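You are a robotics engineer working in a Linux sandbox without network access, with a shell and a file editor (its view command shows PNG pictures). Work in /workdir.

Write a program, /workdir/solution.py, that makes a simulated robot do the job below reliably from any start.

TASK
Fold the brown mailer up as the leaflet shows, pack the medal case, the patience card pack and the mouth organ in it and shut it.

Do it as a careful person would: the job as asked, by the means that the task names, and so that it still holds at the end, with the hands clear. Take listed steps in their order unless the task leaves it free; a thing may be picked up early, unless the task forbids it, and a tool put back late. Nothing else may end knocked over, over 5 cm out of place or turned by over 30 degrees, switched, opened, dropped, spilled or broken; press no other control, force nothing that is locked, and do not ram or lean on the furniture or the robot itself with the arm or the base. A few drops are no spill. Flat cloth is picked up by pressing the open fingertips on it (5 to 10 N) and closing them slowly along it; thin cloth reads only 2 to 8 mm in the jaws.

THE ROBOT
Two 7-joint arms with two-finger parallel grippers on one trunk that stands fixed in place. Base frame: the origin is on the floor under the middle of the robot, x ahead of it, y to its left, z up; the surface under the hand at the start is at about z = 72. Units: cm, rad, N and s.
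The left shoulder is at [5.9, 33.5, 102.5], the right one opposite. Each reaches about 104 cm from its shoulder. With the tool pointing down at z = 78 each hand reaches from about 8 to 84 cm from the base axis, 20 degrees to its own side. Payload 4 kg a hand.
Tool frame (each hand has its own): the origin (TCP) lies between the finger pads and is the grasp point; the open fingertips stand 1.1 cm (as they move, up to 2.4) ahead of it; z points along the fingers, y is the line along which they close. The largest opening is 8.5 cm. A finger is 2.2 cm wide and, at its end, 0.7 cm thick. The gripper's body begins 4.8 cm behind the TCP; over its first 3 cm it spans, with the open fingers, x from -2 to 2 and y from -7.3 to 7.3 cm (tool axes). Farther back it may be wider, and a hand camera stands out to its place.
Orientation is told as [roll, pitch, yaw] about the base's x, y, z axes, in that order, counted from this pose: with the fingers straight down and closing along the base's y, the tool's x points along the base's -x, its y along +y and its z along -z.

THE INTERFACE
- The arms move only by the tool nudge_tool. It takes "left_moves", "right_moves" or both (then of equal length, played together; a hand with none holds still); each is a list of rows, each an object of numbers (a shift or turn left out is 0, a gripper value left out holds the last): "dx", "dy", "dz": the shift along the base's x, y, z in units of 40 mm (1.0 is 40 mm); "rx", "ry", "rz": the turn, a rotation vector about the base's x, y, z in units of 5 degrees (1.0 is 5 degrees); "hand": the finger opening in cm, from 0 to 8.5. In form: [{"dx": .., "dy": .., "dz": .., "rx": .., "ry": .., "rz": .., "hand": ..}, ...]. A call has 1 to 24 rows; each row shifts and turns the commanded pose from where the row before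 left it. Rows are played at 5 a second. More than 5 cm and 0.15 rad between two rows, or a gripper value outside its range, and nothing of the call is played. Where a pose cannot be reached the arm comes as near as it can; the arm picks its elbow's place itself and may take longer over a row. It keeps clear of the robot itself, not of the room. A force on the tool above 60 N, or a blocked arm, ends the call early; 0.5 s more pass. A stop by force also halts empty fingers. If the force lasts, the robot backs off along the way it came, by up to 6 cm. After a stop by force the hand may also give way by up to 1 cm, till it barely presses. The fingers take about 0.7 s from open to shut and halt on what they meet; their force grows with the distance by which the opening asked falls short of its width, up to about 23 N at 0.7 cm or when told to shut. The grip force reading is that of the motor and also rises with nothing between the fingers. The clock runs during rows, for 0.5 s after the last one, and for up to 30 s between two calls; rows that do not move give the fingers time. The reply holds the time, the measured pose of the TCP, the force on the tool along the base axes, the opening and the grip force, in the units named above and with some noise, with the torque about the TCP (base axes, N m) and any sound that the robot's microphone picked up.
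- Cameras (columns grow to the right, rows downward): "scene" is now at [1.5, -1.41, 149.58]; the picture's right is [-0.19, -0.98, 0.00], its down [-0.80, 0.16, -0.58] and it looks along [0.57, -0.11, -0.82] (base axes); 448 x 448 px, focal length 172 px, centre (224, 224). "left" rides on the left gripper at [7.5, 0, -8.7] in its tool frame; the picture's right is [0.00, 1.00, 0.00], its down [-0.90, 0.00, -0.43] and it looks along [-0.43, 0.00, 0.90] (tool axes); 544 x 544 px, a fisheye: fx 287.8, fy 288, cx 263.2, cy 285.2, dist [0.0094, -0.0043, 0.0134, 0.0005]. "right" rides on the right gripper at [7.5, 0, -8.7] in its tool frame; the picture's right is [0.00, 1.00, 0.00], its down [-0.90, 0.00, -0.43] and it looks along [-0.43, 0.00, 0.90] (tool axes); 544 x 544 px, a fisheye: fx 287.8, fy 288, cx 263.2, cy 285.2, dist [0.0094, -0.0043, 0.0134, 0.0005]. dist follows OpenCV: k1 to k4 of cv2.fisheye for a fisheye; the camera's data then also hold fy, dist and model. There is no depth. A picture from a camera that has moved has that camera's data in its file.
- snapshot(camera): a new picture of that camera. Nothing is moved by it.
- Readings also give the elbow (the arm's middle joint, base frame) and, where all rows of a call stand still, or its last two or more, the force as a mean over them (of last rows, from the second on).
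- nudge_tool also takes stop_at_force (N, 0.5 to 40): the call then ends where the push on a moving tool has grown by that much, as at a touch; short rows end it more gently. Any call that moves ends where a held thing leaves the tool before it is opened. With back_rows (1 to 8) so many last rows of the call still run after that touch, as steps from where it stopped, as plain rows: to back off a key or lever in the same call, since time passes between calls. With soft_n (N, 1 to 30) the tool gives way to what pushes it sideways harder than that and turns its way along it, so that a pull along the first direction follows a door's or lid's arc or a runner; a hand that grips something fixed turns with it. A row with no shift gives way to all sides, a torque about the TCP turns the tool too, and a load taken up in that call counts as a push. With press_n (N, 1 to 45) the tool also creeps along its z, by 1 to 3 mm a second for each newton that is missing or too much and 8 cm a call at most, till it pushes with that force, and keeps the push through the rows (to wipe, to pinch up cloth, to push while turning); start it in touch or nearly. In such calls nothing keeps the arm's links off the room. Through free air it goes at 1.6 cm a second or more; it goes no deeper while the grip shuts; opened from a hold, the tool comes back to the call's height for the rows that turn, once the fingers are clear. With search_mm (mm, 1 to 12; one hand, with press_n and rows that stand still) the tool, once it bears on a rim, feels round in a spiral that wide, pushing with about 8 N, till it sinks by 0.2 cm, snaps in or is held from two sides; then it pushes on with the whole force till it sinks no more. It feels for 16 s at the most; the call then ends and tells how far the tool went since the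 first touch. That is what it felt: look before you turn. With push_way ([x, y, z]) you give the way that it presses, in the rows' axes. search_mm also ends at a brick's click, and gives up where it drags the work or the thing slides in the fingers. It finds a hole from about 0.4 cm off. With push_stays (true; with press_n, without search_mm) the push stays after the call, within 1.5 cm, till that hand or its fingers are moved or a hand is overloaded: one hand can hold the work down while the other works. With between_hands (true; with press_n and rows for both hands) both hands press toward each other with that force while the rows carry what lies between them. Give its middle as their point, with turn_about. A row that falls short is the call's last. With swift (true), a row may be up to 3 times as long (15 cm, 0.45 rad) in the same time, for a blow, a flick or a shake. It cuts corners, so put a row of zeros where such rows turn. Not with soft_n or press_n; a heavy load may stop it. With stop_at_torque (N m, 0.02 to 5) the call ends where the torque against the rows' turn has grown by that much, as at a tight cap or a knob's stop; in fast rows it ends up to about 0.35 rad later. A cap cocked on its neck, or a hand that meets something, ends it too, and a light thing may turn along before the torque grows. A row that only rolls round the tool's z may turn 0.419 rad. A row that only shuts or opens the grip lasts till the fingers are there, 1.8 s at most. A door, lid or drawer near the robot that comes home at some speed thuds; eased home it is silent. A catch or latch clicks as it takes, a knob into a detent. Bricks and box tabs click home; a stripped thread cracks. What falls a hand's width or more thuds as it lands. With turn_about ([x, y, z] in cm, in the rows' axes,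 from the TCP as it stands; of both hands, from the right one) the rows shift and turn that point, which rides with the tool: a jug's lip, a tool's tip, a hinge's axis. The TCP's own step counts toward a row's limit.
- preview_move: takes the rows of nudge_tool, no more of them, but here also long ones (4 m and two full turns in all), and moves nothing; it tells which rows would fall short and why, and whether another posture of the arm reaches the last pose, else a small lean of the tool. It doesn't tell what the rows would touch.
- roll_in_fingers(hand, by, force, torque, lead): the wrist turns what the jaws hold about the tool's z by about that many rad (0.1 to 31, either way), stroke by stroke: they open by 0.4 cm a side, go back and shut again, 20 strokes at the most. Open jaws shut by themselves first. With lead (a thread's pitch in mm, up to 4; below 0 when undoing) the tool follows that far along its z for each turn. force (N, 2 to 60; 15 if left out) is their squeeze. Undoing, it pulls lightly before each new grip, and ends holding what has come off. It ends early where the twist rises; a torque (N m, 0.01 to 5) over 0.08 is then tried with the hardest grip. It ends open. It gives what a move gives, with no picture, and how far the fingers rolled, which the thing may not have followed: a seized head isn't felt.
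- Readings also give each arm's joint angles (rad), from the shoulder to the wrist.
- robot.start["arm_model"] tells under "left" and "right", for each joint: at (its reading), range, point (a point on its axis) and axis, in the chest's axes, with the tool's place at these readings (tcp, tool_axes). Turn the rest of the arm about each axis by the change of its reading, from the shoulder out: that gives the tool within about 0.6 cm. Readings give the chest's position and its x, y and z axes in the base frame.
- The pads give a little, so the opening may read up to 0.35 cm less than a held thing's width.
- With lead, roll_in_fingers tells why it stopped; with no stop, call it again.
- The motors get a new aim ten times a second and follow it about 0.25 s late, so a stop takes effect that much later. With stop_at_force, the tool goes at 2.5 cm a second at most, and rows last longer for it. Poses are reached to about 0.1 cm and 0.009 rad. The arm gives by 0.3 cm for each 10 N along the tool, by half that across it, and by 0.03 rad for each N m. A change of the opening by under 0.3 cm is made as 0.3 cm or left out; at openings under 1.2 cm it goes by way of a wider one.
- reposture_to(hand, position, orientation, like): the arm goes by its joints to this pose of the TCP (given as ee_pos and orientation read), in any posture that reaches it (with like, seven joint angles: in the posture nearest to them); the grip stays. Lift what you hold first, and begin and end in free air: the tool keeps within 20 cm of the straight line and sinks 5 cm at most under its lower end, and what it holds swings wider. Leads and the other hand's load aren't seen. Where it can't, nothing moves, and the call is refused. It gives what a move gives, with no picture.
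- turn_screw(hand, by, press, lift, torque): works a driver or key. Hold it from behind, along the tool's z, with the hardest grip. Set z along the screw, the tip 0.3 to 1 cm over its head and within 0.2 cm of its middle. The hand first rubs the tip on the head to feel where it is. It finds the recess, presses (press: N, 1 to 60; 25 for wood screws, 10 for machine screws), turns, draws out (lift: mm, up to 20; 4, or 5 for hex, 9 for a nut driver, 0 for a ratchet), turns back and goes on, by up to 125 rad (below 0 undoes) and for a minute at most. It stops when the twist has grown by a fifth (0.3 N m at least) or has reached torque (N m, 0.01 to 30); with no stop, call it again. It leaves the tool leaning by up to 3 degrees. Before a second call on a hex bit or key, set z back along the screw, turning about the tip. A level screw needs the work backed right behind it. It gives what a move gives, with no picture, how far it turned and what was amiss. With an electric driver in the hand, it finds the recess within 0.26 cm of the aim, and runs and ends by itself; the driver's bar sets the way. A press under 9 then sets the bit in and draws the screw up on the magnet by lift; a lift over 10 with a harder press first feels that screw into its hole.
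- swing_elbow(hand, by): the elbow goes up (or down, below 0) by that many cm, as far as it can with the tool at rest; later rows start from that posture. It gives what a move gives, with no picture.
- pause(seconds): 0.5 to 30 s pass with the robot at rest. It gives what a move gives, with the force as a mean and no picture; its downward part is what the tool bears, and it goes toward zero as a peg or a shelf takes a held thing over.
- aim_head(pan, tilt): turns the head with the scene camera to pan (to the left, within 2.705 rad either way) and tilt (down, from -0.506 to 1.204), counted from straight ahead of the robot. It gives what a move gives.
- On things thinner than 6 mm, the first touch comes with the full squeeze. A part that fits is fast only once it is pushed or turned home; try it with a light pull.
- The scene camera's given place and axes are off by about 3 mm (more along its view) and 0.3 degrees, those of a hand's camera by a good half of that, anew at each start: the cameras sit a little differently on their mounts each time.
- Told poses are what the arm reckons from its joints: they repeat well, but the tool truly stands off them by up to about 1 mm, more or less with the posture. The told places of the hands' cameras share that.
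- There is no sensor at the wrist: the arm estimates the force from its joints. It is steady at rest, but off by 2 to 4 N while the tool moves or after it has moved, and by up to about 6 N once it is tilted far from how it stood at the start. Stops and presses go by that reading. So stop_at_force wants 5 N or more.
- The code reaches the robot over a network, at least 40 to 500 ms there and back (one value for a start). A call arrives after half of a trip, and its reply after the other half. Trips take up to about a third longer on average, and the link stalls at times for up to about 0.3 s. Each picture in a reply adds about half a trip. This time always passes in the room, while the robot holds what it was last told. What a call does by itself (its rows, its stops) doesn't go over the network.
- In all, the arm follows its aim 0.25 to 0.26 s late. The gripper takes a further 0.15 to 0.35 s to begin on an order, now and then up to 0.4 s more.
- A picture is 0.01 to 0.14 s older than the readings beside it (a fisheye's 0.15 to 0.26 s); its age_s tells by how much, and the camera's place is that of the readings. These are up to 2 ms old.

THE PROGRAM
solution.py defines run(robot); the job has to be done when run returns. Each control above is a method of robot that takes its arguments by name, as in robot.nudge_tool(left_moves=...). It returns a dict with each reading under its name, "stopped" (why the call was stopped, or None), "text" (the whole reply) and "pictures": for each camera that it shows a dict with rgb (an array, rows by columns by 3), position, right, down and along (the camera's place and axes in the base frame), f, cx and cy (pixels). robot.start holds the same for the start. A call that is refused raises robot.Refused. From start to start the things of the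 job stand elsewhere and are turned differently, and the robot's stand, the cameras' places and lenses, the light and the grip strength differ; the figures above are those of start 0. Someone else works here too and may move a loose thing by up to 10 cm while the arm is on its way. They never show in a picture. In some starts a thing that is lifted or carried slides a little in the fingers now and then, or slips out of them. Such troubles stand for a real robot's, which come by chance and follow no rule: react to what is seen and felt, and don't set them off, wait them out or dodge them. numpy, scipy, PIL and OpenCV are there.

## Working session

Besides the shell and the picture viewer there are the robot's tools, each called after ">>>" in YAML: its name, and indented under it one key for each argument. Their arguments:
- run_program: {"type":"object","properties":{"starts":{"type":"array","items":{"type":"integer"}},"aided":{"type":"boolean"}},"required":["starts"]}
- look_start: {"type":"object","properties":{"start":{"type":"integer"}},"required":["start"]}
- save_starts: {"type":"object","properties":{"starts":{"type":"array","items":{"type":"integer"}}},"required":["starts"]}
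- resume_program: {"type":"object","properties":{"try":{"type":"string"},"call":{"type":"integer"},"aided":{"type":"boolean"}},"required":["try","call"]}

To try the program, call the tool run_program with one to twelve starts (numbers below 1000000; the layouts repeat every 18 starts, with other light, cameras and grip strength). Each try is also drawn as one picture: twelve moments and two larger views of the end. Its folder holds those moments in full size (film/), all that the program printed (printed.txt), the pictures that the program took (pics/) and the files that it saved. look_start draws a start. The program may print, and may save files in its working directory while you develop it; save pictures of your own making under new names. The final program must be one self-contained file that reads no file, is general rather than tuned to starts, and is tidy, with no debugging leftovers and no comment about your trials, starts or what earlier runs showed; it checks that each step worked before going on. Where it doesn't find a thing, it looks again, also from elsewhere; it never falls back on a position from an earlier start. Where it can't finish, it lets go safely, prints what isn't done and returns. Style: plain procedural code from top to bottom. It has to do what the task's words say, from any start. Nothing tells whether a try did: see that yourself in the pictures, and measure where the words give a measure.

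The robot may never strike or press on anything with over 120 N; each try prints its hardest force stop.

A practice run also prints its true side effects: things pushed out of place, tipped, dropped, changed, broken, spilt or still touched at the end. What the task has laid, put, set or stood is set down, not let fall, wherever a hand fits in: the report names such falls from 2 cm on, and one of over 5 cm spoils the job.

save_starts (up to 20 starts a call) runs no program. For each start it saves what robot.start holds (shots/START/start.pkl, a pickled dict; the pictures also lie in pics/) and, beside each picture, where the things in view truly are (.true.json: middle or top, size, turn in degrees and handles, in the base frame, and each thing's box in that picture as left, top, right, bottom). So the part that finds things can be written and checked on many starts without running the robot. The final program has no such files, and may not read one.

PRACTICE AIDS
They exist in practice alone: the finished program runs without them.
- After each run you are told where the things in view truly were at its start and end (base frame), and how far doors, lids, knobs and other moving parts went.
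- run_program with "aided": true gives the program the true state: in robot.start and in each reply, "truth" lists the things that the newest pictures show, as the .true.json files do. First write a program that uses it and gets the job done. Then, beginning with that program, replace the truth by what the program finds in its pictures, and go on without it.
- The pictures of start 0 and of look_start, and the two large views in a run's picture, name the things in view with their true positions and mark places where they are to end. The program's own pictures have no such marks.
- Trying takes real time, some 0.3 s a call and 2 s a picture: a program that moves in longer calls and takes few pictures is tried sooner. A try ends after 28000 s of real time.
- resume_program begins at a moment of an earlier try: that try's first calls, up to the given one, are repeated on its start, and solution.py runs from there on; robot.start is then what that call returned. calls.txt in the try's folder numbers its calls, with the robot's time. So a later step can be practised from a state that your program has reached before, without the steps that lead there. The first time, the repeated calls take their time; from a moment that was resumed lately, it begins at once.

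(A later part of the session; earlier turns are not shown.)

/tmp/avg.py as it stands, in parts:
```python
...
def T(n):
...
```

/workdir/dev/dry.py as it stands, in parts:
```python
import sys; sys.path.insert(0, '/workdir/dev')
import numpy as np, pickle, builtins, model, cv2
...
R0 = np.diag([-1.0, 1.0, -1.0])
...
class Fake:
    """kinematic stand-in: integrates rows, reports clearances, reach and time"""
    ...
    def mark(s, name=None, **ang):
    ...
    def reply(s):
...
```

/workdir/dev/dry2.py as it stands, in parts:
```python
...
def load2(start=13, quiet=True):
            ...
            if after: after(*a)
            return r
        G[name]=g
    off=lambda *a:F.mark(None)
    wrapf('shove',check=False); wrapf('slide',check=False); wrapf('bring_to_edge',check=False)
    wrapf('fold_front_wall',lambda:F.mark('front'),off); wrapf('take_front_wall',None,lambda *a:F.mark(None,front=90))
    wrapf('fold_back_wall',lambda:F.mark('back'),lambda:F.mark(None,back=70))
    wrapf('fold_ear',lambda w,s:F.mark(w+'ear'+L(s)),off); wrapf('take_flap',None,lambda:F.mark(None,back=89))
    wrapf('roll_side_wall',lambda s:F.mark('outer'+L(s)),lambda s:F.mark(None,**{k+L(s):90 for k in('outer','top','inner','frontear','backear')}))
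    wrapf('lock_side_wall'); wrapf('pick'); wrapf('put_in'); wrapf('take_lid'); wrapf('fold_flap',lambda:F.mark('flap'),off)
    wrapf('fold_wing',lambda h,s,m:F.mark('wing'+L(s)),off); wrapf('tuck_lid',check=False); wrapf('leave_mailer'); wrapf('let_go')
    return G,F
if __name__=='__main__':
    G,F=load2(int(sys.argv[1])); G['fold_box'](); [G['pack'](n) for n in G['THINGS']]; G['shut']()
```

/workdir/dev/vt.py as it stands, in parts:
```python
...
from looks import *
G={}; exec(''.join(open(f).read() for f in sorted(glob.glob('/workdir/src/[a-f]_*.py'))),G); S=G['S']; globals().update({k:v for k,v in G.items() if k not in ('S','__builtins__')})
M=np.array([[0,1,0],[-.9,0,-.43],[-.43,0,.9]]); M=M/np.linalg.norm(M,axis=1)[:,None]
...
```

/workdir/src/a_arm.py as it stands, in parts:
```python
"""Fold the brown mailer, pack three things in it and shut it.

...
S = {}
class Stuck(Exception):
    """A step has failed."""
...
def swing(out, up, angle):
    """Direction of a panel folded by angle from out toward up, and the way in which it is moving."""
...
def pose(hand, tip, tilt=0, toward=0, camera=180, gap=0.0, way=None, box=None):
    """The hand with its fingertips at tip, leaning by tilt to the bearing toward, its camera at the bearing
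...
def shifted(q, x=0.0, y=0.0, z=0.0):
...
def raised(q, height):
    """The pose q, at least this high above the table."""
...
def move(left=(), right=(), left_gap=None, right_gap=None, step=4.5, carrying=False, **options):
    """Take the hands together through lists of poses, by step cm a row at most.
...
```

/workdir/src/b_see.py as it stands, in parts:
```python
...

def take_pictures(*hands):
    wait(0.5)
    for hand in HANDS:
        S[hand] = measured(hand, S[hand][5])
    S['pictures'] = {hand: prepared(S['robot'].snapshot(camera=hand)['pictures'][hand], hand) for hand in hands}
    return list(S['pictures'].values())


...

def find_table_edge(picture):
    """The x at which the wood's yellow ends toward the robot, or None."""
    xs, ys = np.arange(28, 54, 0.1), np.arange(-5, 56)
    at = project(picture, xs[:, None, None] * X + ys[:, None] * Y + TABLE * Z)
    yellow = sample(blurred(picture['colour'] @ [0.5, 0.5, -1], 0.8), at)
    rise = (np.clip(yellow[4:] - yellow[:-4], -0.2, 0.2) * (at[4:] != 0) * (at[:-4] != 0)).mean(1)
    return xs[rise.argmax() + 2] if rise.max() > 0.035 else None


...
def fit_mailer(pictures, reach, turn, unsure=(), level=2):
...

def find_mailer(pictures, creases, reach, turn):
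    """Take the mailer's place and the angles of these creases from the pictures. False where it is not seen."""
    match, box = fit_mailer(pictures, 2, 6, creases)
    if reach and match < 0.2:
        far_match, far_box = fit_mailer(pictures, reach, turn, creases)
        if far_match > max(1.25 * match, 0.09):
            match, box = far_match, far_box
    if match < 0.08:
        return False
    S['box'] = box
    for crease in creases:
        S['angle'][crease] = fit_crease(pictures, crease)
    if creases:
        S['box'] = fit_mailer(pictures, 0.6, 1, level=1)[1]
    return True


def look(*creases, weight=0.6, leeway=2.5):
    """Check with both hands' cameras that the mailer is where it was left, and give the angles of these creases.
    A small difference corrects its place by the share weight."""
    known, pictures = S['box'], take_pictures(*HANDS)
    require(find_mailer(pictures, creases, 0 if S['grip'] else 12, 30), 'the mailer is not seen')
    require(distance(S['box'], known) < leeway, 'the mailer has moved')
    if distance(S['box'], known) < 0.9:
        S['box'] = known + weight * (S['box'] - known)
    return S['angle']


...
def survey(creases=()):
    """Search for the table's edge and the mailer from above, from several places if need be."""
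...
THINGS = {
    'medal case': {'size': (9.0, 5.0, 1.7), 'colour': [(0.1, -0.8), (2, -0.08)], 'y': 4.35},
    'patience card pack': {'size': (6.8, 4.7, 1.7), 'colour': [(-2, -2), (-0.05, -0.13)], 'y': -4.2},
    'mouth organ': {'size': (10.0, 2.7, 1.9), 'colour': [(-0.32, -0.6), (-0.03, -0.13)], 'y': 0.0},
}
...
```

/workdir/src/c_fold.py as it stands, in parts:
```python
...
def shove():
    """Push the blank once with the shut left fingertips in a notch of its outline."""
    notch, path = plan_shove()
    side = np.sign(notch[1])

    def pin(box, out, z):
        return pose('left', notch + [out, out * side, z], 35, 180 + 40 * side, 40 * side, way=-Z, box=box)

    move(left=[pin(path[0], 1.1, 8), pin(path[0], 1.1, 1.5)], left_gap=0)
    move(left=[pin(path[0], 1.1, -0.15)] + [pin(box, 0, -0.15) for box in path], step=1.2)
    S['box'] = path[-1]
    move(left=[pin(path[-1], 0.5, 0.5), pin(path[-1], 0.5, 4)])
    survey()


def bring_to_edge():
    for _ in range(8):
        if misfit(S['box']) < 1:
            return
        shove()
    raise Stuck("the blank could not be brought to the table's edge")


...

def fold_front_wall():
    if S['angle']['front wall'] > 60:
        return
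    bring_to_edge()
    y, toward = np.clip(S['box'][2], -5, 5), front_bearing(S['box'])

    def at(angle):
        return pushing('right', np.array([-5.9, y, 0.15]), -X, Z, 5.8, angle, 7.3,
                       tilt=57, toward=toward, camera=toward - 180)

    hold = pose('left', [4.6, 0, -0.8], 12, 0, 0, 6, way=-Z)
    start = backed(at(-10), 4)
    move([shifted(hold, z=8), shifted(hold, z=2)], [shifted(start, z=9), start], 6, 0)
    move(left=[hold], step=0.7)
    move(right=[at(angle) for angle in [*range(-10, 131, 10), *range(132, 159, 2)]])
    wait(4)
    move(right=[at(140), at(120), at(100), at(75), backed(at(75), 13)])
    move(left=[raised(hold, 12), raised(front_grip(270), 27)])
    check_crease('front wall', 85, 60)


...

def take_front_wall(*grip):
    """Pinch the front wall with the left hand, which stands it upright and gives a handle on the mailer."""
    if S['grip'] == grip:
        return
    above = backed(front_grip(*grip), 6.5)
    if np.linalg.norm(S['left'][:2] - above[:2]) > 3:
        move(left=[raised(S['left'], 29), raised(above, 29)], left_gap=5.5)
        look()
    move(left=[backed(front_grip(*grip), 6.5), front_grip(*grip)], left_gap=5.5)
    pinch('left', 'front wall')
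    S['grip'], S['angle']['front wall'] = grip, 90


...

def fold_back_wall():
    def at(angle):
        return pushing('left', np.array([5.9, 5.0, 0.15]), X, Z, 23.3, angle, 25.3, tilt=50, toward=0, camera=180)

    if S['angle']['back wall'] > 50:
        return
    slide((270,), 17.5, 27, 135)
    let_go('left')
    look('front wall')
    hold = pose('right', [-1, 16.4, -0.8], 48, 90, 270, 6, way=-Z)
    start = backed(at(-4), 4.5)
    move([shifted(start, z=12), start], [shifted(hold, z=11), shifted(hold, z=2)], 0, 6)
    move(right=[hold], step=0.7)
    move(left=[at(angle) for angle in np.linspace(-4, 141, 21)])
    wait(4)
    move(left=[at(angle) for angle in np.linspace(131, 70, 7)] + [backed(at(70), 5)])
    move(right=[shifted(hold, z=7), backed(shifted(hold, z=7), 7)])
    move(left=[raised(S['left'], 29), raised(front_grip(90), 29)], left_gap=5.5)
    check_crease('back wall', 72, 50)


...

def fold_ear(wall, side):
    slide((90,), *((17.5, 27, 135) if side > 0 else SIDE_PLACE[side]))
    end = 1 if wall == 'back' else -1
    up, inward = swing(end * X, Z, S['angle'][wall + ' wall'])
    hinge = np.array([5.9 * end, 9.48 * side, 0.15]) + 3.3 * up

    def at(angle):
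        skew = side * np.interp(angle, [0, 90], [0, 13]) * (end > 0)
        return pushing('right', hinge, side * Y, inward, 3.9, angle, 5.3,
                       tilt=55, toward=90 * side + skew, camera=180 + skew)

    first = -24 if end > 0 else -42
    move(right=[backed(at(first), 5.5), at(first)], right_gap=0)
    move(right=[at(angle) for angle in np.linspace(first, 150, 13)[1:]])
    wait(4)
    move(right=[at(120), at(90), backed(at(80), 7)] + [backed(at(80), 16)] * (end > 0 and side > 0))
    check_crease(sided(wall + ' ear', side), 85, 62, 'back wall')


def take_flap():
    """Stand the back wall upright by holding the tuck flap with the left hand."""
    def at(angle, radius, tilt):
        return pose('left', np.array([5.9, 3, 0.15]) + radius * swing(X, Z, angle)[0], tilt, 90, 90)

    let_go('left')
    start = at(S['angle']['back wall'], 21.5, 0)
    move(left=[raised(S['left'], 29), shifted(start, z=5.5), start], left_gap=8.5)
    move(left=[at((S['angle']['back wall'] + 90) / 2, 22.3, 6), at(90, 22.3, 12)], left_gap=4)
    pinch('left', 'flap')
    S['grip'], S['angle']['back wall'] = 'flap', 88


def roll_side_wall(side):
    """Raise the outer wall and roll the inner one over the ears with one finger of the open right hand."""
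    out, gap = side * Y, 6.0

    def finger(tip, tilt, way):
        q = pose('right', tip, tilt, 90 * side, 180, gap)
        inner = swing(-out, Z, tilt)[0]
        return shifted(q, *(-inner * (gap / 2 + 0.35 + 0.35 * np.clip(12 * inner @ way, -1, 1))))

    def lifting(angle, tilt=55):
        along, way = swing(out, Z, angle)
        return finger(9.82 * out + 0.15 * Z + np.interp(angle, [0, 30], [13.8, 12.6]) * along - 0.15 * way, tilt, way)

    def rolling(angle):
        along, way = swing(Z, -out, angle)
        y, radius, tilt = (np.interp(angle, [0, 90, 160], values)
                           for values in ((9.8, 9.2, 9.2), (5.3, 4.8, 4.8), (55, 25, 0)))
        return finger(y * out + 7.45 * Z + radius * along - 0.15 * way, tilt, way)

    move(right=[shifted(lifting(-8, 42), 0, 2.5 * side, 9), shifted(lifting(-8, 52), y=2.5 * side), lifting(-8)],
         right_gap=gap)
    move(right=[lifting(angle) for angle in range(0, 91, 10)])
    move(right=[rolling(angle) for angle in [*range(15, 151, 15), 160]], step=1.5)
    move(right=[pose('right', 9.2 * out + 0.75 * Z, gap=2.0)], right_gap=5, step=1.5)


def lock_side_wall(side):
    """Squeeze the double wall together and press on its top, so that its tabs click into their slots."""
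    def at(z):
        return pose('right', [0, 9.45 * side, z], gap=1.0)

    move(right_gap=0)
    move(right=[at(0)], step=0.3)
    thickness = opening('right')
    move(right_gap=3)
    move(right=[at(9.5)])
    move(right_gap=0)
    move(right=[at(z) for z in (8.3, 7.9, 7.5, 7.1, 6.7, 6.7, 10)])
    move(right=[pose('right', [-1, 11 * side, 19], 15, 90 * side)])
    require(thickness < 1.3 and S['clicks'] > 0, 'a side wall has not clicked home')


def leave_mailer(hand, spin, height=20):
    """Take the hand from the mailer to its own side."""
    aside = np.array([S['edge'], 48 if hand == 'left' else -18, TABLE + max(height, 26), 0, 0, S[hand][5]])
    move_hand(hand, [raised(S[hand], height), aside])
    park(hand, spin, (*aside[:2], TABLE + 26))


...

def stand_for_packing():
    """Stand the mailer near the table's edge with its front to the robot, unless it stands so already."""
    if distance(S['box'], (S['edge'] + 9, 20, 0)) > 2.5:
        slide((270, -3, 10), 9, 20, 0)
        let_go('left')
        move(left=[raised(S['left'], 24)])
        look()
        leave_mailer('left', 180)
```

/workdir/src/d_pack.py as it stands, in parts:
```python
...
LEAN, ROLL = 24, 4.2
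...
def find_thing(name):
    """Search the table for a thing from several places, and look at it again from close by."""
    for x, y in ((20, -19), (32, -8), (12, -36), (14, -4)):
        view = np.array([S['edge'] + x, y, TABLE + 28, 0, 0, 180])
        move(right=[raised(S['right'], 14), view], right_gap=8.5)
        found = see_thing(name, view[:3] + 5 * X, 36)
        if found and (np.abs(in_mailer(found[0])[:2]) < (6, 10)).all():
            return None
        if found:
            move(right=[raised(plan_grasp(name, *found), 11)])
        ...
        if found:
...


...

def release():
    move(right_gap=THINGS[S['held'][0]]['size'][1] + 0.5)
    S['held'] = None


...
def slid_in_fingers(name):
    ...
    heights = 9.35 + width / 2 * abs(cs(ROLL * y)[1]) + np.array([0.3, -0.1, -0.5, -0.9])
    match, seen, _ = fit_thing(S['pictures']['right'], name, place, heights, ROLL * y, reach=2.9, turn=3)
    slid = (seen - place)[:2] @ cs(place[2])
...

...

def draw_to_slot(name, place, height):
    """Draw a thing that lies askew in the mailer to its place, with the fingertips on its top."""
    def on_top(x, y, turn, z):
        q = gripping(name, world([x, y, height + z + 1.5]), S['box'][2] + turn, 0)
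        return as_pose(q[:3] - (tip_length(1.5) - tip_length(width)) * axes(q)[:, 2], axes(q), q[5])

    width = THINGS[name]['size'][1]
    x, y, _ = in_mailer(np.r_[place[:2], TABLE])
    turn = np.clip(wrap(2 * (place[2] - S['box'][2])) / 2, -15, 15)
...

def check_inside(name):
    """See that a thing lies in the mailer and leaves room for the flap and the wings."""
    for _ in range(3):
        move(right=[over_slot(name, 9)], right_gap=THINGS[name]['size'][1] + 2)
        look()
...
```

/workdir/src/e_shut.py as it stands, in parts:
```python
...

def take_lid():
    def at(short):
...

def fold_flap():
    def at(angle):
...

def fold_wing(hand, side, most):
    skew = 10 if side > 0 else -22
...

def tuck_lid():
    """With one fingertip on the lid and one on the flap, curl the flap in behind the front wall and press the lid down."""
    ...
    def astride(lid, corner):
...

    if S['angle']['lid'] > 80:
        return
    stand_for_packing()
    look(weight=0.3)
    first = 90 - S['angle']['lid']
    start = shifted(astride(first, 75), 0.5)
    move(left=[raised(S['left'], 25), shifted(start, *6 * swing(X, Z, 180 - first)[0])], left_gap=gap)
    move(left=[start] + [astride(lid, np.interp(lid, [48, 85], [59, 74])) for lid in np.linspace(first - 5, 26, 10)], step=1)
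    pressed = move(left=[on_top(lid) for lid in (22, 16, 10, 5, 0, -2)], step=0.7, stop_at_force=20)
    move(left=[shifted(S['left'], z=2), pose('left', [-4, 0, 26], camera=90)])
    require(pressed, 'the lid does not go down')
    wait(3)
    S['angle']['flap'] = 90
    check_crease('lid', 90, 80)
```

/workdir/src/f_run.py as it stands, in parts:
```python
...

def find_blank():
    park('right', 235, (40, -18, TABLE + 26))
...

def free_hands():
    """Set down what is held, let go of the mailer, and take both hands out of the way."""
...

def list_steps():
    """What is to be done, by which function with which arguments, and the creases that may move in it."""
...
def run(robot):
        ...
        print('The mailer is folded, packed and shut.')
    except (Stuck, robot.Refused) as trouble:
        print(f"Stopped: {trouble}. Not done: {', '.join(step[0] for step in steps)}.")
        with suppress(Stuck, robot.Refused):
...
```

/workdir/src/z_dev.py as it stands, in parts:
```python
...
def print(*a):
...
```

```bash
cd /workdir; cat > /tmp/ed.py <<'E'
class Ed:
    def __init__(s,f): s.f='/workdir/src/'+f; s.s=open(s.f).read()
    def rep(s,a,b):
        assert a in s.s,a
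        s.s=s.s.replace(a,b); return s
    def cut(s,a,b,new):
        i=s.s.index(a); j=s.s.index(b,i) if b else len(s.s); s.s=s.s[:i]+new+s.s[j:]; return s
    def save(s): open(s.f,'w').write(s.s)
E
python3 - <<'E'
import sys; sys.path.insert(0,'/tmp')
from ed import Ed
e=Ed('b_see.py')
e.cut("def find_mailer(","    if match < 0.08:",'''def find_mailer(pictures, creases, reach, turn, doubt=1.0):
    """Take the mailer's place and the angles of these creases from the pictures. False where it is not seen.
    A place far from the known one has to match better by the factor doubt."""
    match, box = fit_mailer(pictures, 2, 6, creases)
    if reach and match < 0.2:
        far_match, far_box = fit_mailer(pictures, reach, turn, creases)
        if far_match > doubt * max(match, 0.08):
            match, box = far_match, far_box
''')
e.rep("0 if S['grip'] else 12, 30)","0 if S['grip'] else 12, 30, 1.3)").rep("def look(*creases, weight=0.6, leeway=2.5):","def look(*creases, weight=0.6):").rep("< leeway","< 2.5").save()
e=Ed('c_fold.py'); e.rep("aside = np.array([S['edge'], 48","aside = np.array([40, 48").save()
e=Ed('d_pack.py')
e.rep("""        release()
        move(right=[entry])
""","""        release()
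    move(right=[entry])
""")
e.cut("    def on_top(x, y, turn, z):","    x, y, _ = in_mailer",'''    def on_top(x, y, turn, z):
        tip = [x, y, height + THINGS[name]['size'][2] + z]
        return pose('right', tip, LEAN + 1.5 * abs(y), 180 + 8 * y, turn, 1.5, way=-Z)

''').save()
e=Ed('e_shut.py')
e.cut("    if S['angle']['lid'] > 80:","    pressed =",'''    look(weight=0.3)
    first = 90 - S['angle']['lid']
    if first > 30:
        start = shifted(astride(first, 75), 0.5)
        move(left=[raised(S['left'], 25), shifted(start, *6 * swing(X, Z, 180 - first)[0])], left_gap=gap)
        lids = np.linspace(first - 5, 26, 10)
        move(left=[start] + [astride(lid, np.interp(lid, [48, 85], [59, 74])) for lid in lids], step=1)
    else:
        move(left=[raised(S['left'], 25), shifted(on_top(22), z=6)], left_gap=gap)
''').save()
e=Ed('f_run.py')
e.rep("    survey()\n","    survey()\n    survey()\n")
e.cut("    for _ in range(3):\n        try:","def list_steps",'''    for tried in range(4):
        try:
            if tried:
                free_hands()
                survey(creases)
                leave_mailer('left', 180, 29)
            return step(*arguments)
        except (Stuck, S['robot'].Refused) as trouble:
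            print(f'Try {tried + 1} failed: {trouble}.')
    raise Stuck('four tries have failed')


''').rep("except (Stuck, robot.Refused) as trouble:\n        print(f\"Stopped","except Stuck as trouble:\n        print(f\"Stopped").save()
E
cat > dev/dry3.py <<'E'
import sys,glob; sys.path.insert(0,'/workdir/dev'); sys.path.insert(0,'/tmp')
from dry import *
from avg import T
def load3(start=13):
    G={}; exec(''.join(open(f).read() for f in sorted(glob.glob('/workdir/src/[a-f]_*.py'))),G)
    F=Fake(G,start); S=G['S']; t=T(start); F.start['stopped']=None; F.Refused=KeyboardInterrupt
    m=t['brown mailer']; first=[1]
    def find_mailer(p,creases,*a):
        if first: first.pop(); S['box']=np.r_[m['centre'][:2],m['yaw']+90.]
        return True
    G['find_mailer']=find_mailer; G['find_table_edge']=lambda p:40.
    def tp(*h): S['pictures']={'right':0}; return [0]*len(h)
    G['take_pictures']=tp
    G['opening']=lambda h:0.3; G['holds']=lambda n:True; G['require']=lambda *a:0
    G['see_thing']=lambda n,*a:(np.r_[t[n]['centre'][:2],73.2],t[n]['yaw'])
    G['fit_thing']=lambda p,n,place,hs,*a,**k:(0.4,place,hs[0])
    def rep(hand,position,orientation,like):
        F.p[hand]=np.array(position); F.R[hand]=Rot.from_euler('xyz',orientation).as_matrix()@R0; F.t+=3; return F.reply()
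    F.reposture_to=rep
    L=lambda s:'L' if s>0 else 'R'
    def wrapf(name,before=None,after=None,check=True):
        f=G[name]
        def g(*a,**k):
            builtins.print('--',name,[x for x in a if not isinstance(x,np.ndarray)]); old=F.check; F.check=check
            if before: before(*a)
            r=f(*a,**k); F.check=old
            if after: after(*a)
            return r
        G[name]=g
    off=lambda *a:F.mark(None)
    wrapf('shove',check=False); wrapf('slide',check=False); wrapf('bring_to_edge',check=False); wrapf('find_blank',check=False)
    wrapf('fold_front_wall',lambda:F.mark('front'),off); wrapf('take_front_wall',None,lambda *a:F.mark(None,front=90))
    wrapf('fold_back_wall',lambda:F.mark('back'),lambda:F.mark(None,back=70))
    wrapf('fold_ear',lambda w,s:F.mark(w+'ear'+L(s)),off); wrapf('take_flap',None,lambda:F.mark(None,back=89))
    wrapf('roll_side_wall',lambda s:F.mark('outer'+L(s)),lambda s:F.mark(None,**{k+L(s):90 for k in('outer','top','inner','frontear','backear')}))
    for n in ('lock_side_wall','pick','put_in','take_lid','leave_mailer','let_go','check_inside','free_hands','survey','draw_to_slot','stand_for_packing'): wrapf(n)
    wrapf('fold_flap',lambda:F.mark('flap'),off)
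    wrapf('fold_wing',lambda h,s,m:F.mark('wing'+L(s)),off); wrapf('tuck_lid',check=False)
    return G,F
if __name__=='__main__':
    G,F=load3(int(sys.argv[1]))
    if len(sys.argv)>2:
        def attempt(step,a,c):
            if step is not G['find_blank']: G['free_hands'](); G['survey'](c); G['leave_mailer']('left',180,29)
            step(*a)
        G['attempt']=attempt
    G['run'](F)
E
python3 dev/dry3.py 7 > /tmp/d1 2>&1 & python3 dev/dry3.py 7 r > /tmp/d2 2>&1; wait; tail -3 /tmp/d1; grep -E 'hands |!|table|Error' /tmp/d1 | cut -c1-200; echo; awk '/^--/{h=$0;next} /=-?[0-9.]+@/{print h, $0}' /tmp/d2 | grep -E 'free_hands|survey|leave_mailer|hands |!' | cut -c1-220
```

```text
150 t=367 n=10 l:42-45  
151 t=369 n=5 l:43-50  
The mailer is folded, packed and shut.

-- survey []  13 t=43 n=13 l:54-59 angle=0.0@0 
-- survey []  17 t=54 n=13 l:35-54 angle=0.0@0 
-- survey []  18 t=57 n=14 l:52-53 r:37-44 angle=0.0@0 
-- survey []  19 t=58 n=3 l:52-52 angle=0.0@0 
-- survey []  20 t=64 n=24 r:47-56 angle=-148.0@23 pad,finger
-- survey []  21 t=66 n=5 r:56-57 angle=-158.0@4 pad
-- survey []  22 t=72 n=7 r:38-56 angle=-140.0@0 pad
-- survey []  23 t=76 n=15 l:47-53 angle=-82.5@0 
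-- free_hands []  57 t=176 n=1 r:36-36 l:front/pad=-0.0@0 l:front/finger=0.55@0 
-- free_hands []  58 t=177 n=2 r:30-33 l:front/pad=-0.0@1 l:front/finger=0.55@1 
-- free_hands []  72 t=223 n=1 r:29-29 l:front/pad=-0.0@0 l:front/finger=0.55@0 
-- free_hands []  73 t=224 n=2 r:24-26! l:front/pad=-0.0@1 l:front/finger=0.55@1 
-- free_hands []  88 t=277 n=1 r:38-38 l:front/pad=-0.0@0 l:front/finger=0.55@0 
-- free_hands []  89 t=278 n=2 r:32-35 l:front/pad=-0.0@1 l:front/finger=0.55@1 
-- free_hands [] 103 t=320 n=1 r:37-37 l:front/pad=-0.0@0 l:front/finger=0.55@0 
-- free_hands [] 104 t=321 n=2 r:33-35 l:front/pad=-0.0@1 l:front/finger=0.55@1 
-- leave_mailer ['right', 135] 131 t=379 n=10 r:46-63 l:flap/pad=-0.0@9 l:flap/finger=0.11@9 l:flap/pivot=0.44@9 l:flap/knuckle=0.33@9 
-- leave_mailer ['right', 180] 156 t=439 n=10 r:46-62 l:front/pad=-0.0@9 l:front/finger=0.55@9 l:front/pivot=0.52@0 l:front/knuckle=0.43@9 
-- free_hands [] 157 t=443 n=1 r:46-46 l:front/pad=-0.0@0 l:front/finger=0.55@0 l:front/pivot=0.52@0 l:front/knuckle=0.43@0 
-- free_hands [] 238 t=622 n=1 r:50-50 l:lid/pad=-0.0@0 l:lid/finger=0.38@0 l:lid/knuckle=0.39@0 l:wingL/pad=-0.0@0 l:wingL/finger=0.38@0 l:wingL/pivot=0.05@0 l:wingL/knuckle=-0.0@0 
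```

```bash
cd /workdir; ls; wc -l src/*; cat mk; cat lg
```

```text
__pycache__
dev
lg
mk
pics
runs
shots
solution.py
src
start0
tab.py
  193 src/a_arm.py
  318 src/b_see.py
  286 src/c_fold.py
  146 src/d_pack.py
  102 src/e_shut.py
   80 src/f_run.py
   67 src/z_dev.py
 1192 total
#!/bin/bash
# usage: ./mk <<EOF (body of main)
cd /workdir; cat src/[a-f]_*.py src/z_dev.py > solution.py; echo "def main(robot):" >> solution.py; sed 's/^/    /' >> solution.py; python3 -m py_compile solution.py; date
#!/bin/bash
cd /workdir; date; for d in $(ls -d runs/*|tail -${1:-1}); do echo $d $(tail -1 $d/calls.txt); cat $d/log.txt | sed 's/ j\[[^]]*\]//g; s/ [LR][BF]E=\(89\|90\)//g; s/ [LR]OW=90//g; s/-0\.0/0/g' | cut -c1-250; done
```

```bash
cd /workdir; cat src/a_arm.py
```

```text
"""Fold the brown mailer, pack three things in it and shut it.

Lengths are in cm and angles in degrees. The mailer's own frame has its origin under the middle of its
bottom, X toward the lid and Y to the left; "box" is that frame's x, y and yaw on the table. The panels
are lifted from below where they stick out over the table's near edge, and every crease is bent well past
its final angle, because the card springs back.
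"""
import re
from contextlib import suppress

import cv2
import numpy as np
from scipy.ndimage import maximum_filter
from scipy.spatial.transform import Rotation

TABLE = 72.0
X, Y, Z = np.eye(3)
HANDS = ('left', 'right')
SHOULDER = {'left': (5.9, 33.5, 102.5), 'right': (5.9, -33.5, 102.5)}
MID_SPIN = {'left': 170.0, 'right': 215.0}
FINGERS_DOWN = np.diag([-1.0, 1.0, -1.0])
S = {}


class Stuck(Exception):
    """A step has failed."""


def require(condition, trouble):
    if not condition:
        raise Stuck(trouble)


# ---------------------------------------------------------------- geometry

def cs(angle):
    return np.cos(np.radians(angle)), np.sin(np.radians(angle))


def wrap(angle, middle=0.0):
    return (angle - middle + 180) % 360 - 180 + middle


def turned(axis, angle):
    return Rotation.from_rotvec(np.multiply(axis, angle), degrees=True).as_matrix()


def swing(out, up, angle):
    """Direction of a panel folded by angle from out toward up, and the way in which it is moving."""
    c, s = cs(angle)
    return out * c + up * s, up * c - out * s


def world(point, box=None):
    x, y, yaw = S['box'] if box is None else box
    return np.array([x, y, TABLE]) + point @ turned(Z, yaw).T


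# A hand's pose q is x, y, z of the TCP, its lean about x and about y, and its spin about the fingers.

def axes(q):
    return turned([q[3], q[4], 0], 1) @ turned(Z, q[5]) @ FINGERS_DOWN


def as_pose(position, tool, spin):
    """The pose with these tool axes whose spin is nearest to the given one."""
    axis = np.cross(-Z, tool[:, 2])
    size = np.linalg.norm(axis)
    lean = axis / max(size, 1e-9) * np.degrees(np.arctan2(size, -tool[2, 2]))
    upright = turned(lean, -1) @ tool @ FINGERS_DOWN
    return np.r_[position, lean[:2], wrap(np.degrees(np.arctan2(upright[1, 0], upright[0, 0])), spin)]


def tip_length(gap):
    """How far the fingertips stand ahead of the TCP at this opening."""
    return np.sqrt(5.75**2 - (gap / 2 - 0.57)**2) - 3.3


def wrist_reach(hand, q):
    return np.linalg.norm(q[:3] - 30.95 * axes(q)[:, 2] - SHOULDER[hand])


def pose(hand, tip, tilt=0, toward=0, camera=180, gap=0.0, way=None, box=None):
    """The hand with its fingertips at tip, leaning by tilt to the bearing toward, its camera at the bearing
    camera, all in the mailer's frame. With way, tip is the corner of the fingertips that leads that way."""
    yaw = (S['box'] if box is None else box)[2]
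    c, s = cs(toward + yaw)
    q = np.array([0, 0, 0, -tilt * s, tilt * c, wrap(camera + yaw - 180, MID_SPIN[hand])])
    offset = tip_length(gap) * Z
    if way is not None:
        offset += np.clip(12 * axes(q).T @ turned(Z, yaw) @ way, -1, 1) * [1.1, gap / 2 + 0.7, 0]
    q[:3] = world(tip, box) - axes(q) @ offset
    return q


def shifted(q, x=0.0, y=0.0, z=0.0):
    return q + np.r_[turned(Z, S['box'][2]) @ [x, y, z], 0, 0, 0]


def raised(q, height):
    """The pose q, at least this high above the table."""
    return np.r_[q[:2], max(q[2], TABLE + height), q[3:]]


def backed(q, by):
    return np.r_[q[:3] - by * axes(q)[:, 2], q[3:]]


# ---------------------------------------------------------------- moving

def measured(hand, spin):
    reply = S['reply']
    tool = Rotation.from_euler('xyz', reply[hand + '_orientation']).as_matrix() @ FINGERS_DOWN
    return as_pose(reply[hand + '_ee_pos'], tool, spin)


def opening(hand):
    return S['reply'][hand + '_finger_gap']


def take_in(reply):
    S['reply'] = reply
    S['clicks'] += sum(line.count('click') for line in reply['text'].splitlines() if line.startswith('heard'))


def row(a, b, gap):
    turn = Rotation.from_matrix(axes(b) @ axes(a).T).as_rotvec(degrees=True)
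    numbers = dict(zip(('dx', 'dy', 'dz', 'rx', 'ry', 'rz'), np.r_[(b[:3] - a[:3]) / 4, turn / 5].tolist()))
    return numbers if gap is None else dict(numbers, hand=float(gap))


def rows_needed(a, b, step):
    tools = [axes(q) for q in np.linspace(a, b, 9)]
    turn = 8 * max(Rotation.from_matrix(after @ before.T).magnitude() for before, after in zip(tools, tools[1:]))
    return int(np.ceil(max(np.linalg.norm(b[:3] - a[:3]) / step, turn / 0.143, 1e-6)))


def in_rows(ways, step):
    """The hands' ways from where they stand, cut into equally many rows."""
    paths = {hand: [S[hand]] for hand in ways}
    for i in range(max(map(len, ways.values()))):
        legs = {hand: (paths[hand][-1], way[min(i, len(way) - 1)]) for hand, way in ways.items()}
        count = max(rows_needed(a, b, step) for a, b in legs.values())
        for hand, (a, b) in legs.items():
            paths[hand] += list(np.linspace(a, b, count + 1)[1:])
    return paths


def move(left=(), right=(), left_gap=None, right_gap=None, step=4.5, carrying=False, **options):
    """Take the hands together through lists of poses, by step cm a row at most.
    False where a touch that was asked for, or the loss of what is being carried, ends the move."""
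    gaps = {'left': left_gap, 'right': right_gap}
    ways = {hand: list(way) or [S[hand]] for hand, way in zip(HANDS, (left, right))
            if len(way) or gaps[hand] is not None}
    for _ in range(8):
        paths = in_rows(ways, step)
        rows = {hand + '_moves': [row(a, b, gaps[hand]) for a, b in zip(path, path[1:25])]
                for hand, path in paths.items()}
        take_in(S['robot'].nudge_tool(**rows, **options))
        stopped = S['reply']['stopped'] or ''
        short = re.search(r'out of reach\D*(\d+)', S['reply']['text'])
        panel_left = not carrying and re.search(r'row (\d+).*left the tool', stopped)
        played = int(short[1]) if short else int(panel_left[1]) - 1 if panel_left else 24
        for hand, path in paths.items():
            reached = path[:played + 1][-1]
            S[hand] = measured(hand, reached[5]) if stopped or short else reached
            ways[hand] = path[played + 1:]
        if stopped and not panel_left:
            if carrying or options:
                return False
            raise Stuck(stopped)
        if not any(ways.values()):
            return True
    raise Stuck('a pose is out of reach')


def park(hand, spin, place):
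    """Put the hand upright at place, with the elbow up and a little outward."""
    side = 1 if hand == 'right' else -1
    bearing = np.arctan2(place[1] - SHOULDER[hand][1], place[0] - SHOULDER[hand][0])
    like = [side * bearing - 0.4, 0.6, -0.6, 1.5, 0.3, 1.2, side * (np.radians(spin - 180) - bearing)]
    take_in(S['robot'].reposture_to(hand=hand, position=[float(v) for v in place], like=like,
                                    orientation=[0.0, 0.0, float(np.radians(wrap(spin)))]))
    S[hand] = measured(hand, spin)


def move_hand(hand, way=(), gap=None, **options):
    return move(**{hand: way, hand + '_gap': gap}, **options)


def wait(seconds):
    take_in(S['robot'].pause(seconds=seconds))
```

```bash
cd /workdir; cat src/b_see.py
```

```text
# ---------------------------------------------------------------- matching outlines to pictures

def blurred(image, sigma):
    return cv2.GaussianBlur(image.astype(np.float32), (0, 0), sigma)


def edge_maps(colour):
    """The picture's edges as complex numbers with twice their direction, from sharp to blurred, less the wood's grain."""
    red, green, blue = np.moveaxis(blurred(colour, 0.8), -1, 0)
    field = 0
    for channel in ((red + green + blue) / 3, 2 * (green - blue), 2 * (red - green)):
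        down, across = np.gradient(channel)
        field = field + (down - 1j * across)**2
    field /= np.abs(field) + 5 * np.median(np.abs(field)) + 1e-9
    *maps, grain = [blurred(field.real, sigma) + 1j * blurred(field.imag, sigma) for sigma in (0.9, 1.8, 3, 12)]
    return [edges - grain for edges in maps]


def prepared(picture, hand):
    """A hand camera's picture with its log colours, its edges, and the faces behind which the fingers hide things."""
    picture = {key: np.asarray(value) for key, value in picture.items()}
    picture['axes'] = np.float32([picture['right'], picture['down'], picture['along']]).T
    picture['colour'] = np.log(picture['rgb'] + np.float32(8))
    picture['edges'] = edge_maps(picture['colour'])
    q, half, tip = measured(hand, 0), opening(hand) / 2, tip_length(opening(hand)) + 1
    finger = np.array([(0, 0.85 * half, tip), (0, half + 1.8, tip), (0, 9.5, -5), (0, 9, -12), (0, 0.85 * half, -12)])
    palm = np.array([(0, 5, -4.8), (0, -5, -4.8), (0, -5, -12), (0, 5, -12)])
    picture['fingers'] = [q[:3] + face @ axes(q).T for face in (finger, finger * (1, -1, 1), palm)]
    return picture


def take_pictures(*hands):
    wait(0.5)
    for hand in HANDS:
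        S[hand] = measured(hand, S[hand][5])
    S['pictures'] = {hand: prepared(S['robot'].snapshot(camera=hand)['pictures'][hand], hand) for hand in hands}
    return list(S['pictures'].values())


def project(picture, points):
    """Where points show in the picture, as column + row * 1j, or 0 where they are out of view."""
    x, y, z = np.moveaxis((points - picture['position']).astype(np.float32) @ picture['axes'], -1, 0)
    radius = np.hypot(x, y) + 1e-6
    angle = np.arctan2(radius, z)
    scale = angle * np.polyval([*picture['dist'][::-1], 1], angle**2) / radius
    column, row = picture['cx'] + picture['f'] * scale * x, picture['cy'] + picture['fy'] * scale * y
    inside = (angle < 1.08) & (np.minimum(column, row) > 3) & (np.maximum(column, row) < len(picture['rgb']) - 4)
    return (column + 1j * row) * inside


def sample(image, at):
    return image[np.rint(at.imag).astype(int), np.rint(at.real).astype(int)]


def hidden(picture, points, faces=()):
    """Which points lie behind the fingers or behind one of these flat, convex faces."""
    rays, behind = points - picture['position'], False
    for face in [*faces, *picture['fingers']]:
        corners = face - picture['position']
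        normal = np.cross(face[1] - face[0], face[2] - face[0])
        facing = np.sign(corners[0] @ normal)
        depth = (rays - corners[0]) @ normal * facing / np.linalg.norm(normal)
        sides = rays @ np.cross(corners, np.roll(corners, -1, 0)).T * facing
        behind = behind | (depth > 0.25) & (sides >= 0).all(-1)
    return behind


def visible_edges(picture, place, outlines, faces, spacing):
    """Points on the outlines that the camera can see, and the pieces of outline that they stand for."""
    points, pieces = [], []
    for outline in outlines:
        for a, b in zip(outline, outline[1:]):
            count = int(np.linalg.norm(b - a) / spacing) + 1
            points += list(a + np.outer(np.arange(count) + 0.5, b - a) / count)
            pieces += [(b - a) / count] * count
    points, pieces = np.array(points), np.array(pieces)
    seen = ~hidden(picture, world(points, place), [world(face, place) for face in faces])
    return points[seen], pieces[seen]


def agreement(pictures, seen, place, shifts, level):
    """For each shift from place, how well the pictures' edges run along the outlines that should be seen,
    and how many pixels long those are. Outlines that fall together count once."""
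    total, pixels = 0, 100
    for picture, (points, pieces) in zip(pictures, seen):
        starts, ends = project(picture, world(points, place)), project(picture, world(points + pieces / 10, place))
        along = 10 * (ends - starts) * (starts != 0) * (ends != 0)
        cells = np.unique(np.round(starts / 8), return_inverse=True)[1]
        length = np.abs(along) / np.maximum(1, np.bincount(cells, np.minimum(np.abs(along), 12))[cells] / 12)
        at = project(picture, world(points, place) + shifts[:, None])
        total += (sample(picture['edges'][level], at) * (at != 0) @ (length * np.exp(-2j * np.angle(along)))).real
        pixels += length.sum()
    return total / pixels, pixels


def steps_within(most, step):
    return np.arange(-int(most / step), int(most / step) + 1) * step


def fit(pictures, outlines, faces, place, reach, turn, level=2):
    """How well the outlines match at best, and at which x, y and yaw within reach and turn of place."""
    cell, notch = ((0.1, 0.33), (0.28, 1.0), (0.7, 2.5))[level]
    seen = [visible_edges(picture, place, outlines, faces, 0.1 + 4 * cell) for picture in pictures]
    grid, turns = steps_within(reach, cell), steps_within(turn, notch)
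    shifts = np.array([(x, y, 0) for x in grid for y in grid])
    scores = np.array([agreement(pictures, seen, place + by * Z, shifts, level)[0] for by in turns])
    peaks = scores * (scores == maximum_filter(scores.reshape(-1, len(grid), len(grid)), 3).reshape(scores.shape))
    best = zip(*np.unravel_index(np.argsort(-peaks, axis=None)[:1 + int(reach / 2)], scores.shape))
    found = [(scores[i, j], place + turns[i] * Z + shifts[j]) for i, j in best]
    if level:
        found = [fit(pictures, outlines, faces, near, 1.5 * cell, 2 * notch, level - 1) for _, near in found]
    return max(found, key=lambda match: match[0])


def find_table_edge(picture):
    """The x at which the wood's yellow ends toward the robot, or None."""
    xs, ys = np.arange(28, 54, 0.1), np.arange(-5, 56)
    at = project(picture, xs[:, None, None] * X + ys[:, None] * Y + TABLE * Z)
    yellow = sample(blurred(picture['colour'] @ [0.5, 0.5, -1], 0.8), at)
    rise = (np.clip(yellow[4:] - yellow[:-4], -0.2, 0.2) * (at[4:] != 0) * (at[:-4] != 0)).mean(1)
    return xs[rise.argmax() + 2] if rise.max() > 0.035 else None


# ---------------------------------------------------------------- seeing the mailer

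def sided(name, side):
    return ('left ' if side > 0 else 'right ') + name


def list_panels():
    """Each panel's parent and its outline in the flat blank, from one end of its hinge round to the other."""
    def whole(half, mirror=(1, -1)):
        return np.vstack([half, np.multiply(half, mirror)[::-1]])

    wall = whole([(5.9, 9.48), (13.2, 9.48)])
    ear = np.array([(6.3, 9.48), (6.3, 14.8), (11.5, 14.8), (12.8, 12.3), (13.0, 9.48)])
    wing = np.array([(13.3, 8.7), (14.8, 11.8), (17, 15), (21.3, 15), (23.5, 8.7)])
    strips = {'outer wall': [(5.9, 9.82), (5.9, 17.12)], 'wall top': [(5.6, 17.12), (5.6, 17.81)],
              'inner wall': [(5.6, 17.81), (5.3, 24.7)]}
    panels = {'bottom': (None, whole([(-5.9, 9.82), (5.9, 9.82)])),
              'front wall': ('bottom', wall * (-1, 1)),
              'back wall': ('bottom', wall),
              'lid': ('back wall', whole([(13.2, 8.7), (24.65, 8.7)])),
              'flap': ('lid', whole([(24.65, 8.2), (29, 8.2), (30.5, 7.5), (31.2, 6)]))}
    for side in (1, -1):
        panels[sided('front ear', side)] = 'front wall', ear * (-1, side)
        panels[sided('back ear', side)] = 'back wall', ear * (1, side)
        panels[sided('wing', side)] = 'lid', wing * (1, side)
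        parent = 'bottom'
        for strip, half in strips.items():
            panels[sided(strip, side)] = parent, whole(half, (-1, 1)) * (1, side)
            parent = sided(strip, side)
    return {name: (parent, np.c_[outline, [0.15] * len(outline)]) for name, (parent, outline) in panels.items()}


PANELS = list_panels()


def lineage(name):
    return [name, *lineage(PANELS[name][0])] if name else []


def mailer_faces(angles, without=()):
    """Both faces of each panel when the creases stand at these angles, but for the panels beyond some creases."""
    faces = []
    for name, (_, outline) in PANELS.items():
        if not set(without) & set(lineage(name)):
            pair = np.array([outline - 0.15 * Z, outline + 0.15 * Z])
            for crease in filter(angles.get, lineage(name)):
                first, second, *_, last = PANELS[crease][1]
                axis = (last - first) / np.linalg.norm(last - first) * np.sign(np.cross(last - first, second - first)[2])
                pair = (pair - first) @ turned(axis, angles[crease]).T + first
            faces += list(pair)
    return faces


def fit_mailer(pictures, reach, turn, unsure=(), level=2):
    return fit(pictures, mailer_faces(S['angle'], unsure), mailer_faces(S['angle']), S['box'], reach, turn, level)


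def fit_crease(pictures, crease):
    """The angle of a crease at which the mailer explains most edges and lacks fewest."""
    def score(angle, level):
        faces = mailer_faces({**S['angle'], crease: angle})
        seen = [visible_edges(picture, S['box'], faces, faces, 0.7) for picture in pictures]
        match, pixels = agreement(pictures, seen, S['box'], np.zeros((1, 3)), level)
        return (match[0] - 0.06) * pixels

    rough = max(range(-6, 115, 4), key=lambda angle: score(angle, 1))
    return max(range(rough - 3, rough + 4), key=lambda angle: score(angle, 0))


def distance(a, b):
    """How far the mailer's corners go, roughly, from one place to another."""
    return np.linalg.norm([a[0] - b[0], a[1] - b[1], wrap(a[2] - b[2]) / 4])


def find_mailer(pictures, creases, reach, turn, doubt=1.0):
    """Take the mailer's place and the angles of these creases from the pictures. False where it is not seen.
    A place far from the known one has to match better by the factor doubt."""
    match, box = fit_mailer(pictures, 2, 6, creases)
    if reach and match < 0.2:
        far_match, far_box = fit_mailer(pictures, reach, turn, creases)
        if far_match > doubt * max(match, 0.08):
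            match, box = far_match, far_box
    if match < 0.08:
        return False
    S['box'] = box
    for crease in creases:
        S['angle'][crease] = fit_crease(pictures, crease)
    if creases:
        S['box'] = fit_mailer(pictures, 0.6, 1, level=1)[1]
    return True


def look(*creases, weight=0.6):
    """Check with both hands' cameras that the mailer is where it was left, and give the angles of these creases.
    A small difference corrects its place by the share weight."""
    known, pictures = S['box'], take_pictures(*HANDS)
    require(find_mailer(pictures, creases, 0 if S['grip'] else 12, 30, 1.3), 'the mailer is not seen')
    require(distance(S['box'], known) < 2.5, 'the mailer has moved')
    if distance(S['box'], known) < 0.9:
        S['box'] = known + weight * (S['box'] - known)
    return S['angle']


def check_crease(crease, usual, least, *loose):
    S['angle'][crease] = usual
    require(look(*loose, crease)[crease] > least, f'the {crease} has not stayed folded')


def survey(creases=()):
    """Search for the table's edge and the mailer from above, from several places if need be."""
    for x, y, turn in ((0, 0, 60), (4, 13, 90), (4, -13, 180)):
        move(left=[raised(S['left'], 31), pose('left', [x, y, 30], camera=0)], left_gap=6)
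        pictures = take_pictures(*HANDS)
        S['edge'] = S['edge'] or find_table_edge(pictures[0])
        if S['edge'] and find_mailer(pictures, creases, 20, turn):
            return
    raise Stuck("the mailer or the table's edge is not seen")


# ---------------------------------------------------------------- seeing the things

# Colours are ranges of log(red / green) and log(green / blue), counted from those of the table's wood.
THINGS = {
    'medal case': {'size': (9.0, 5.0, 1.7), 'colour': [(0.1, -0.8), (2, -0.08)], 'y': 4.35},
    'patience card pack': {'size': (6.8, 4.7, 1.7), 'colour': [(-2, -2), (-0.05, -0.13)], 'y': -4.2},
    'mouth organ': {'size': (10.0, 2.7, 1.9), 'colour': [(-0.32, -0.6), (-0.03, -0.13)], 'y': 0.0},
}
BOARD = 1.2


def hues(picture):
    return blurred(picture['colour'], 1) @ np.float32([[1, 0], [-1, 1], [0, -1]])


def plan_view(middle, reach, height):
    steps = steps_within(reach, 0.25)
    return (middle[0] + steps[:, None, None]) * X + (middle[1] + steps[:, None]) * Y + (TABLE + height) * Z


def wood_hues(picture):
    at = project(picture, plan_view((S['edge'] + 25, -10), 24, 0))
    return tuple(np.median(sample(hues(picture), at[at != 0]), 0))


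def spot(picture, name, middle, reach):
    """How well a patch of the thing's colour and size stands out at best within reach of middle, and its x, y and yaw."""
    length, width, thickness = THINGS[name]['size']
    points = plan_view(middle, reach + 7, BOARD + thickness)
    at = project(picture, points)
    low, high = np.add(THINGS[name]['colour'], S['wood'])
    seen = sample(hues(picture), at)
    alike = ((seen > low) & (seen < high)).all(-1) & (at != 0) & ~hidden(picture, points)
    allowed = (np.linalg.norm(points[..., :2] - middle[:2], axis=-1) < reach) & (points[..., 0] > S['edge'])
    options = []
    for yaw in range(0, 180, 5):
        outside = (np.abs(plan_view((0, 0), 7.5, 0) @ turned(Z, yaw))[..., :2] - [length / 2, width / 2]).max(-1)
        inner, ring = outside < 0, (outside > 0.6) & (outside < 2)
        scores = cv2.filter2D(np.float32(alike), -1, inner / inner.sum() - 1.5 * ring / ring.sum()) * allowed
        options.append((scores.max(), *points[np.unravel_index(scores.argmax(), scores.shape)][:2], yaw))
    score, *place = max(options)
    return score, np.array(place)


def rectangle(name, margin=0.0):
    corners = np.array([(1, 1, 0), (-1, 1, 0), (-1, -1, 0), (1, -1, 0), (1, 1, 0)])
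    return corners * (np.array(THINGS[name]['size']) / 2 + margin)


def fit_thing(picture, name, place, heights, roll=0, reach=1.5, turn=8):
    """How well the thing's edges and printed border match at best, at which place, and at which of these heights."""
    top = THINGS[name]['size'][2] * Z
    lines = np.array([rectangle(name), rectangle(name) + top, rectangle(name, -0.33) + top]) @ turned(X, roll).T
    options = [(*fit([picture], lines + z * Z, lines[:2] + z * Z, place, reach, turn), z) for z in heights]
    return max(options, key=lambda option: option[0])


def ground_under(picture, name, place):
    """The height of what a thing lies on: the yellow board or the table."""
    around = rectangle(name, 1.2)
    at = project(picture, world(np.linspace(around[:-1], around[1:], 10).reshape(-1, 3) + BOARD * Z, place))
    red, yellow = (sample(hues(picture), at) - S['wood']).T
    return BOARD if np.percentile(yellow - red, 65) > 0.11 else 0.0


def see_thing(name, near, reach):
    """The middle of a thing's underside and its yaw, if the right camera sees it within reach of the place near."""
    picture, = take_pictures('right')
    S['wood'] = S['wood'] or wood_hues(picture)
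    score, patch = spot(picture, name, near, reach)
    match, place, ground = max((fit_thing(picture, name, guess, [ground_under(picture, name, guess)])
                                for guess in [near, patch][:1 + (score > 0.45)]), key=lambda option: option[0])
    if match > 0.25:
        return np.r_[place[:2], TABLE + ground], place[2]
```

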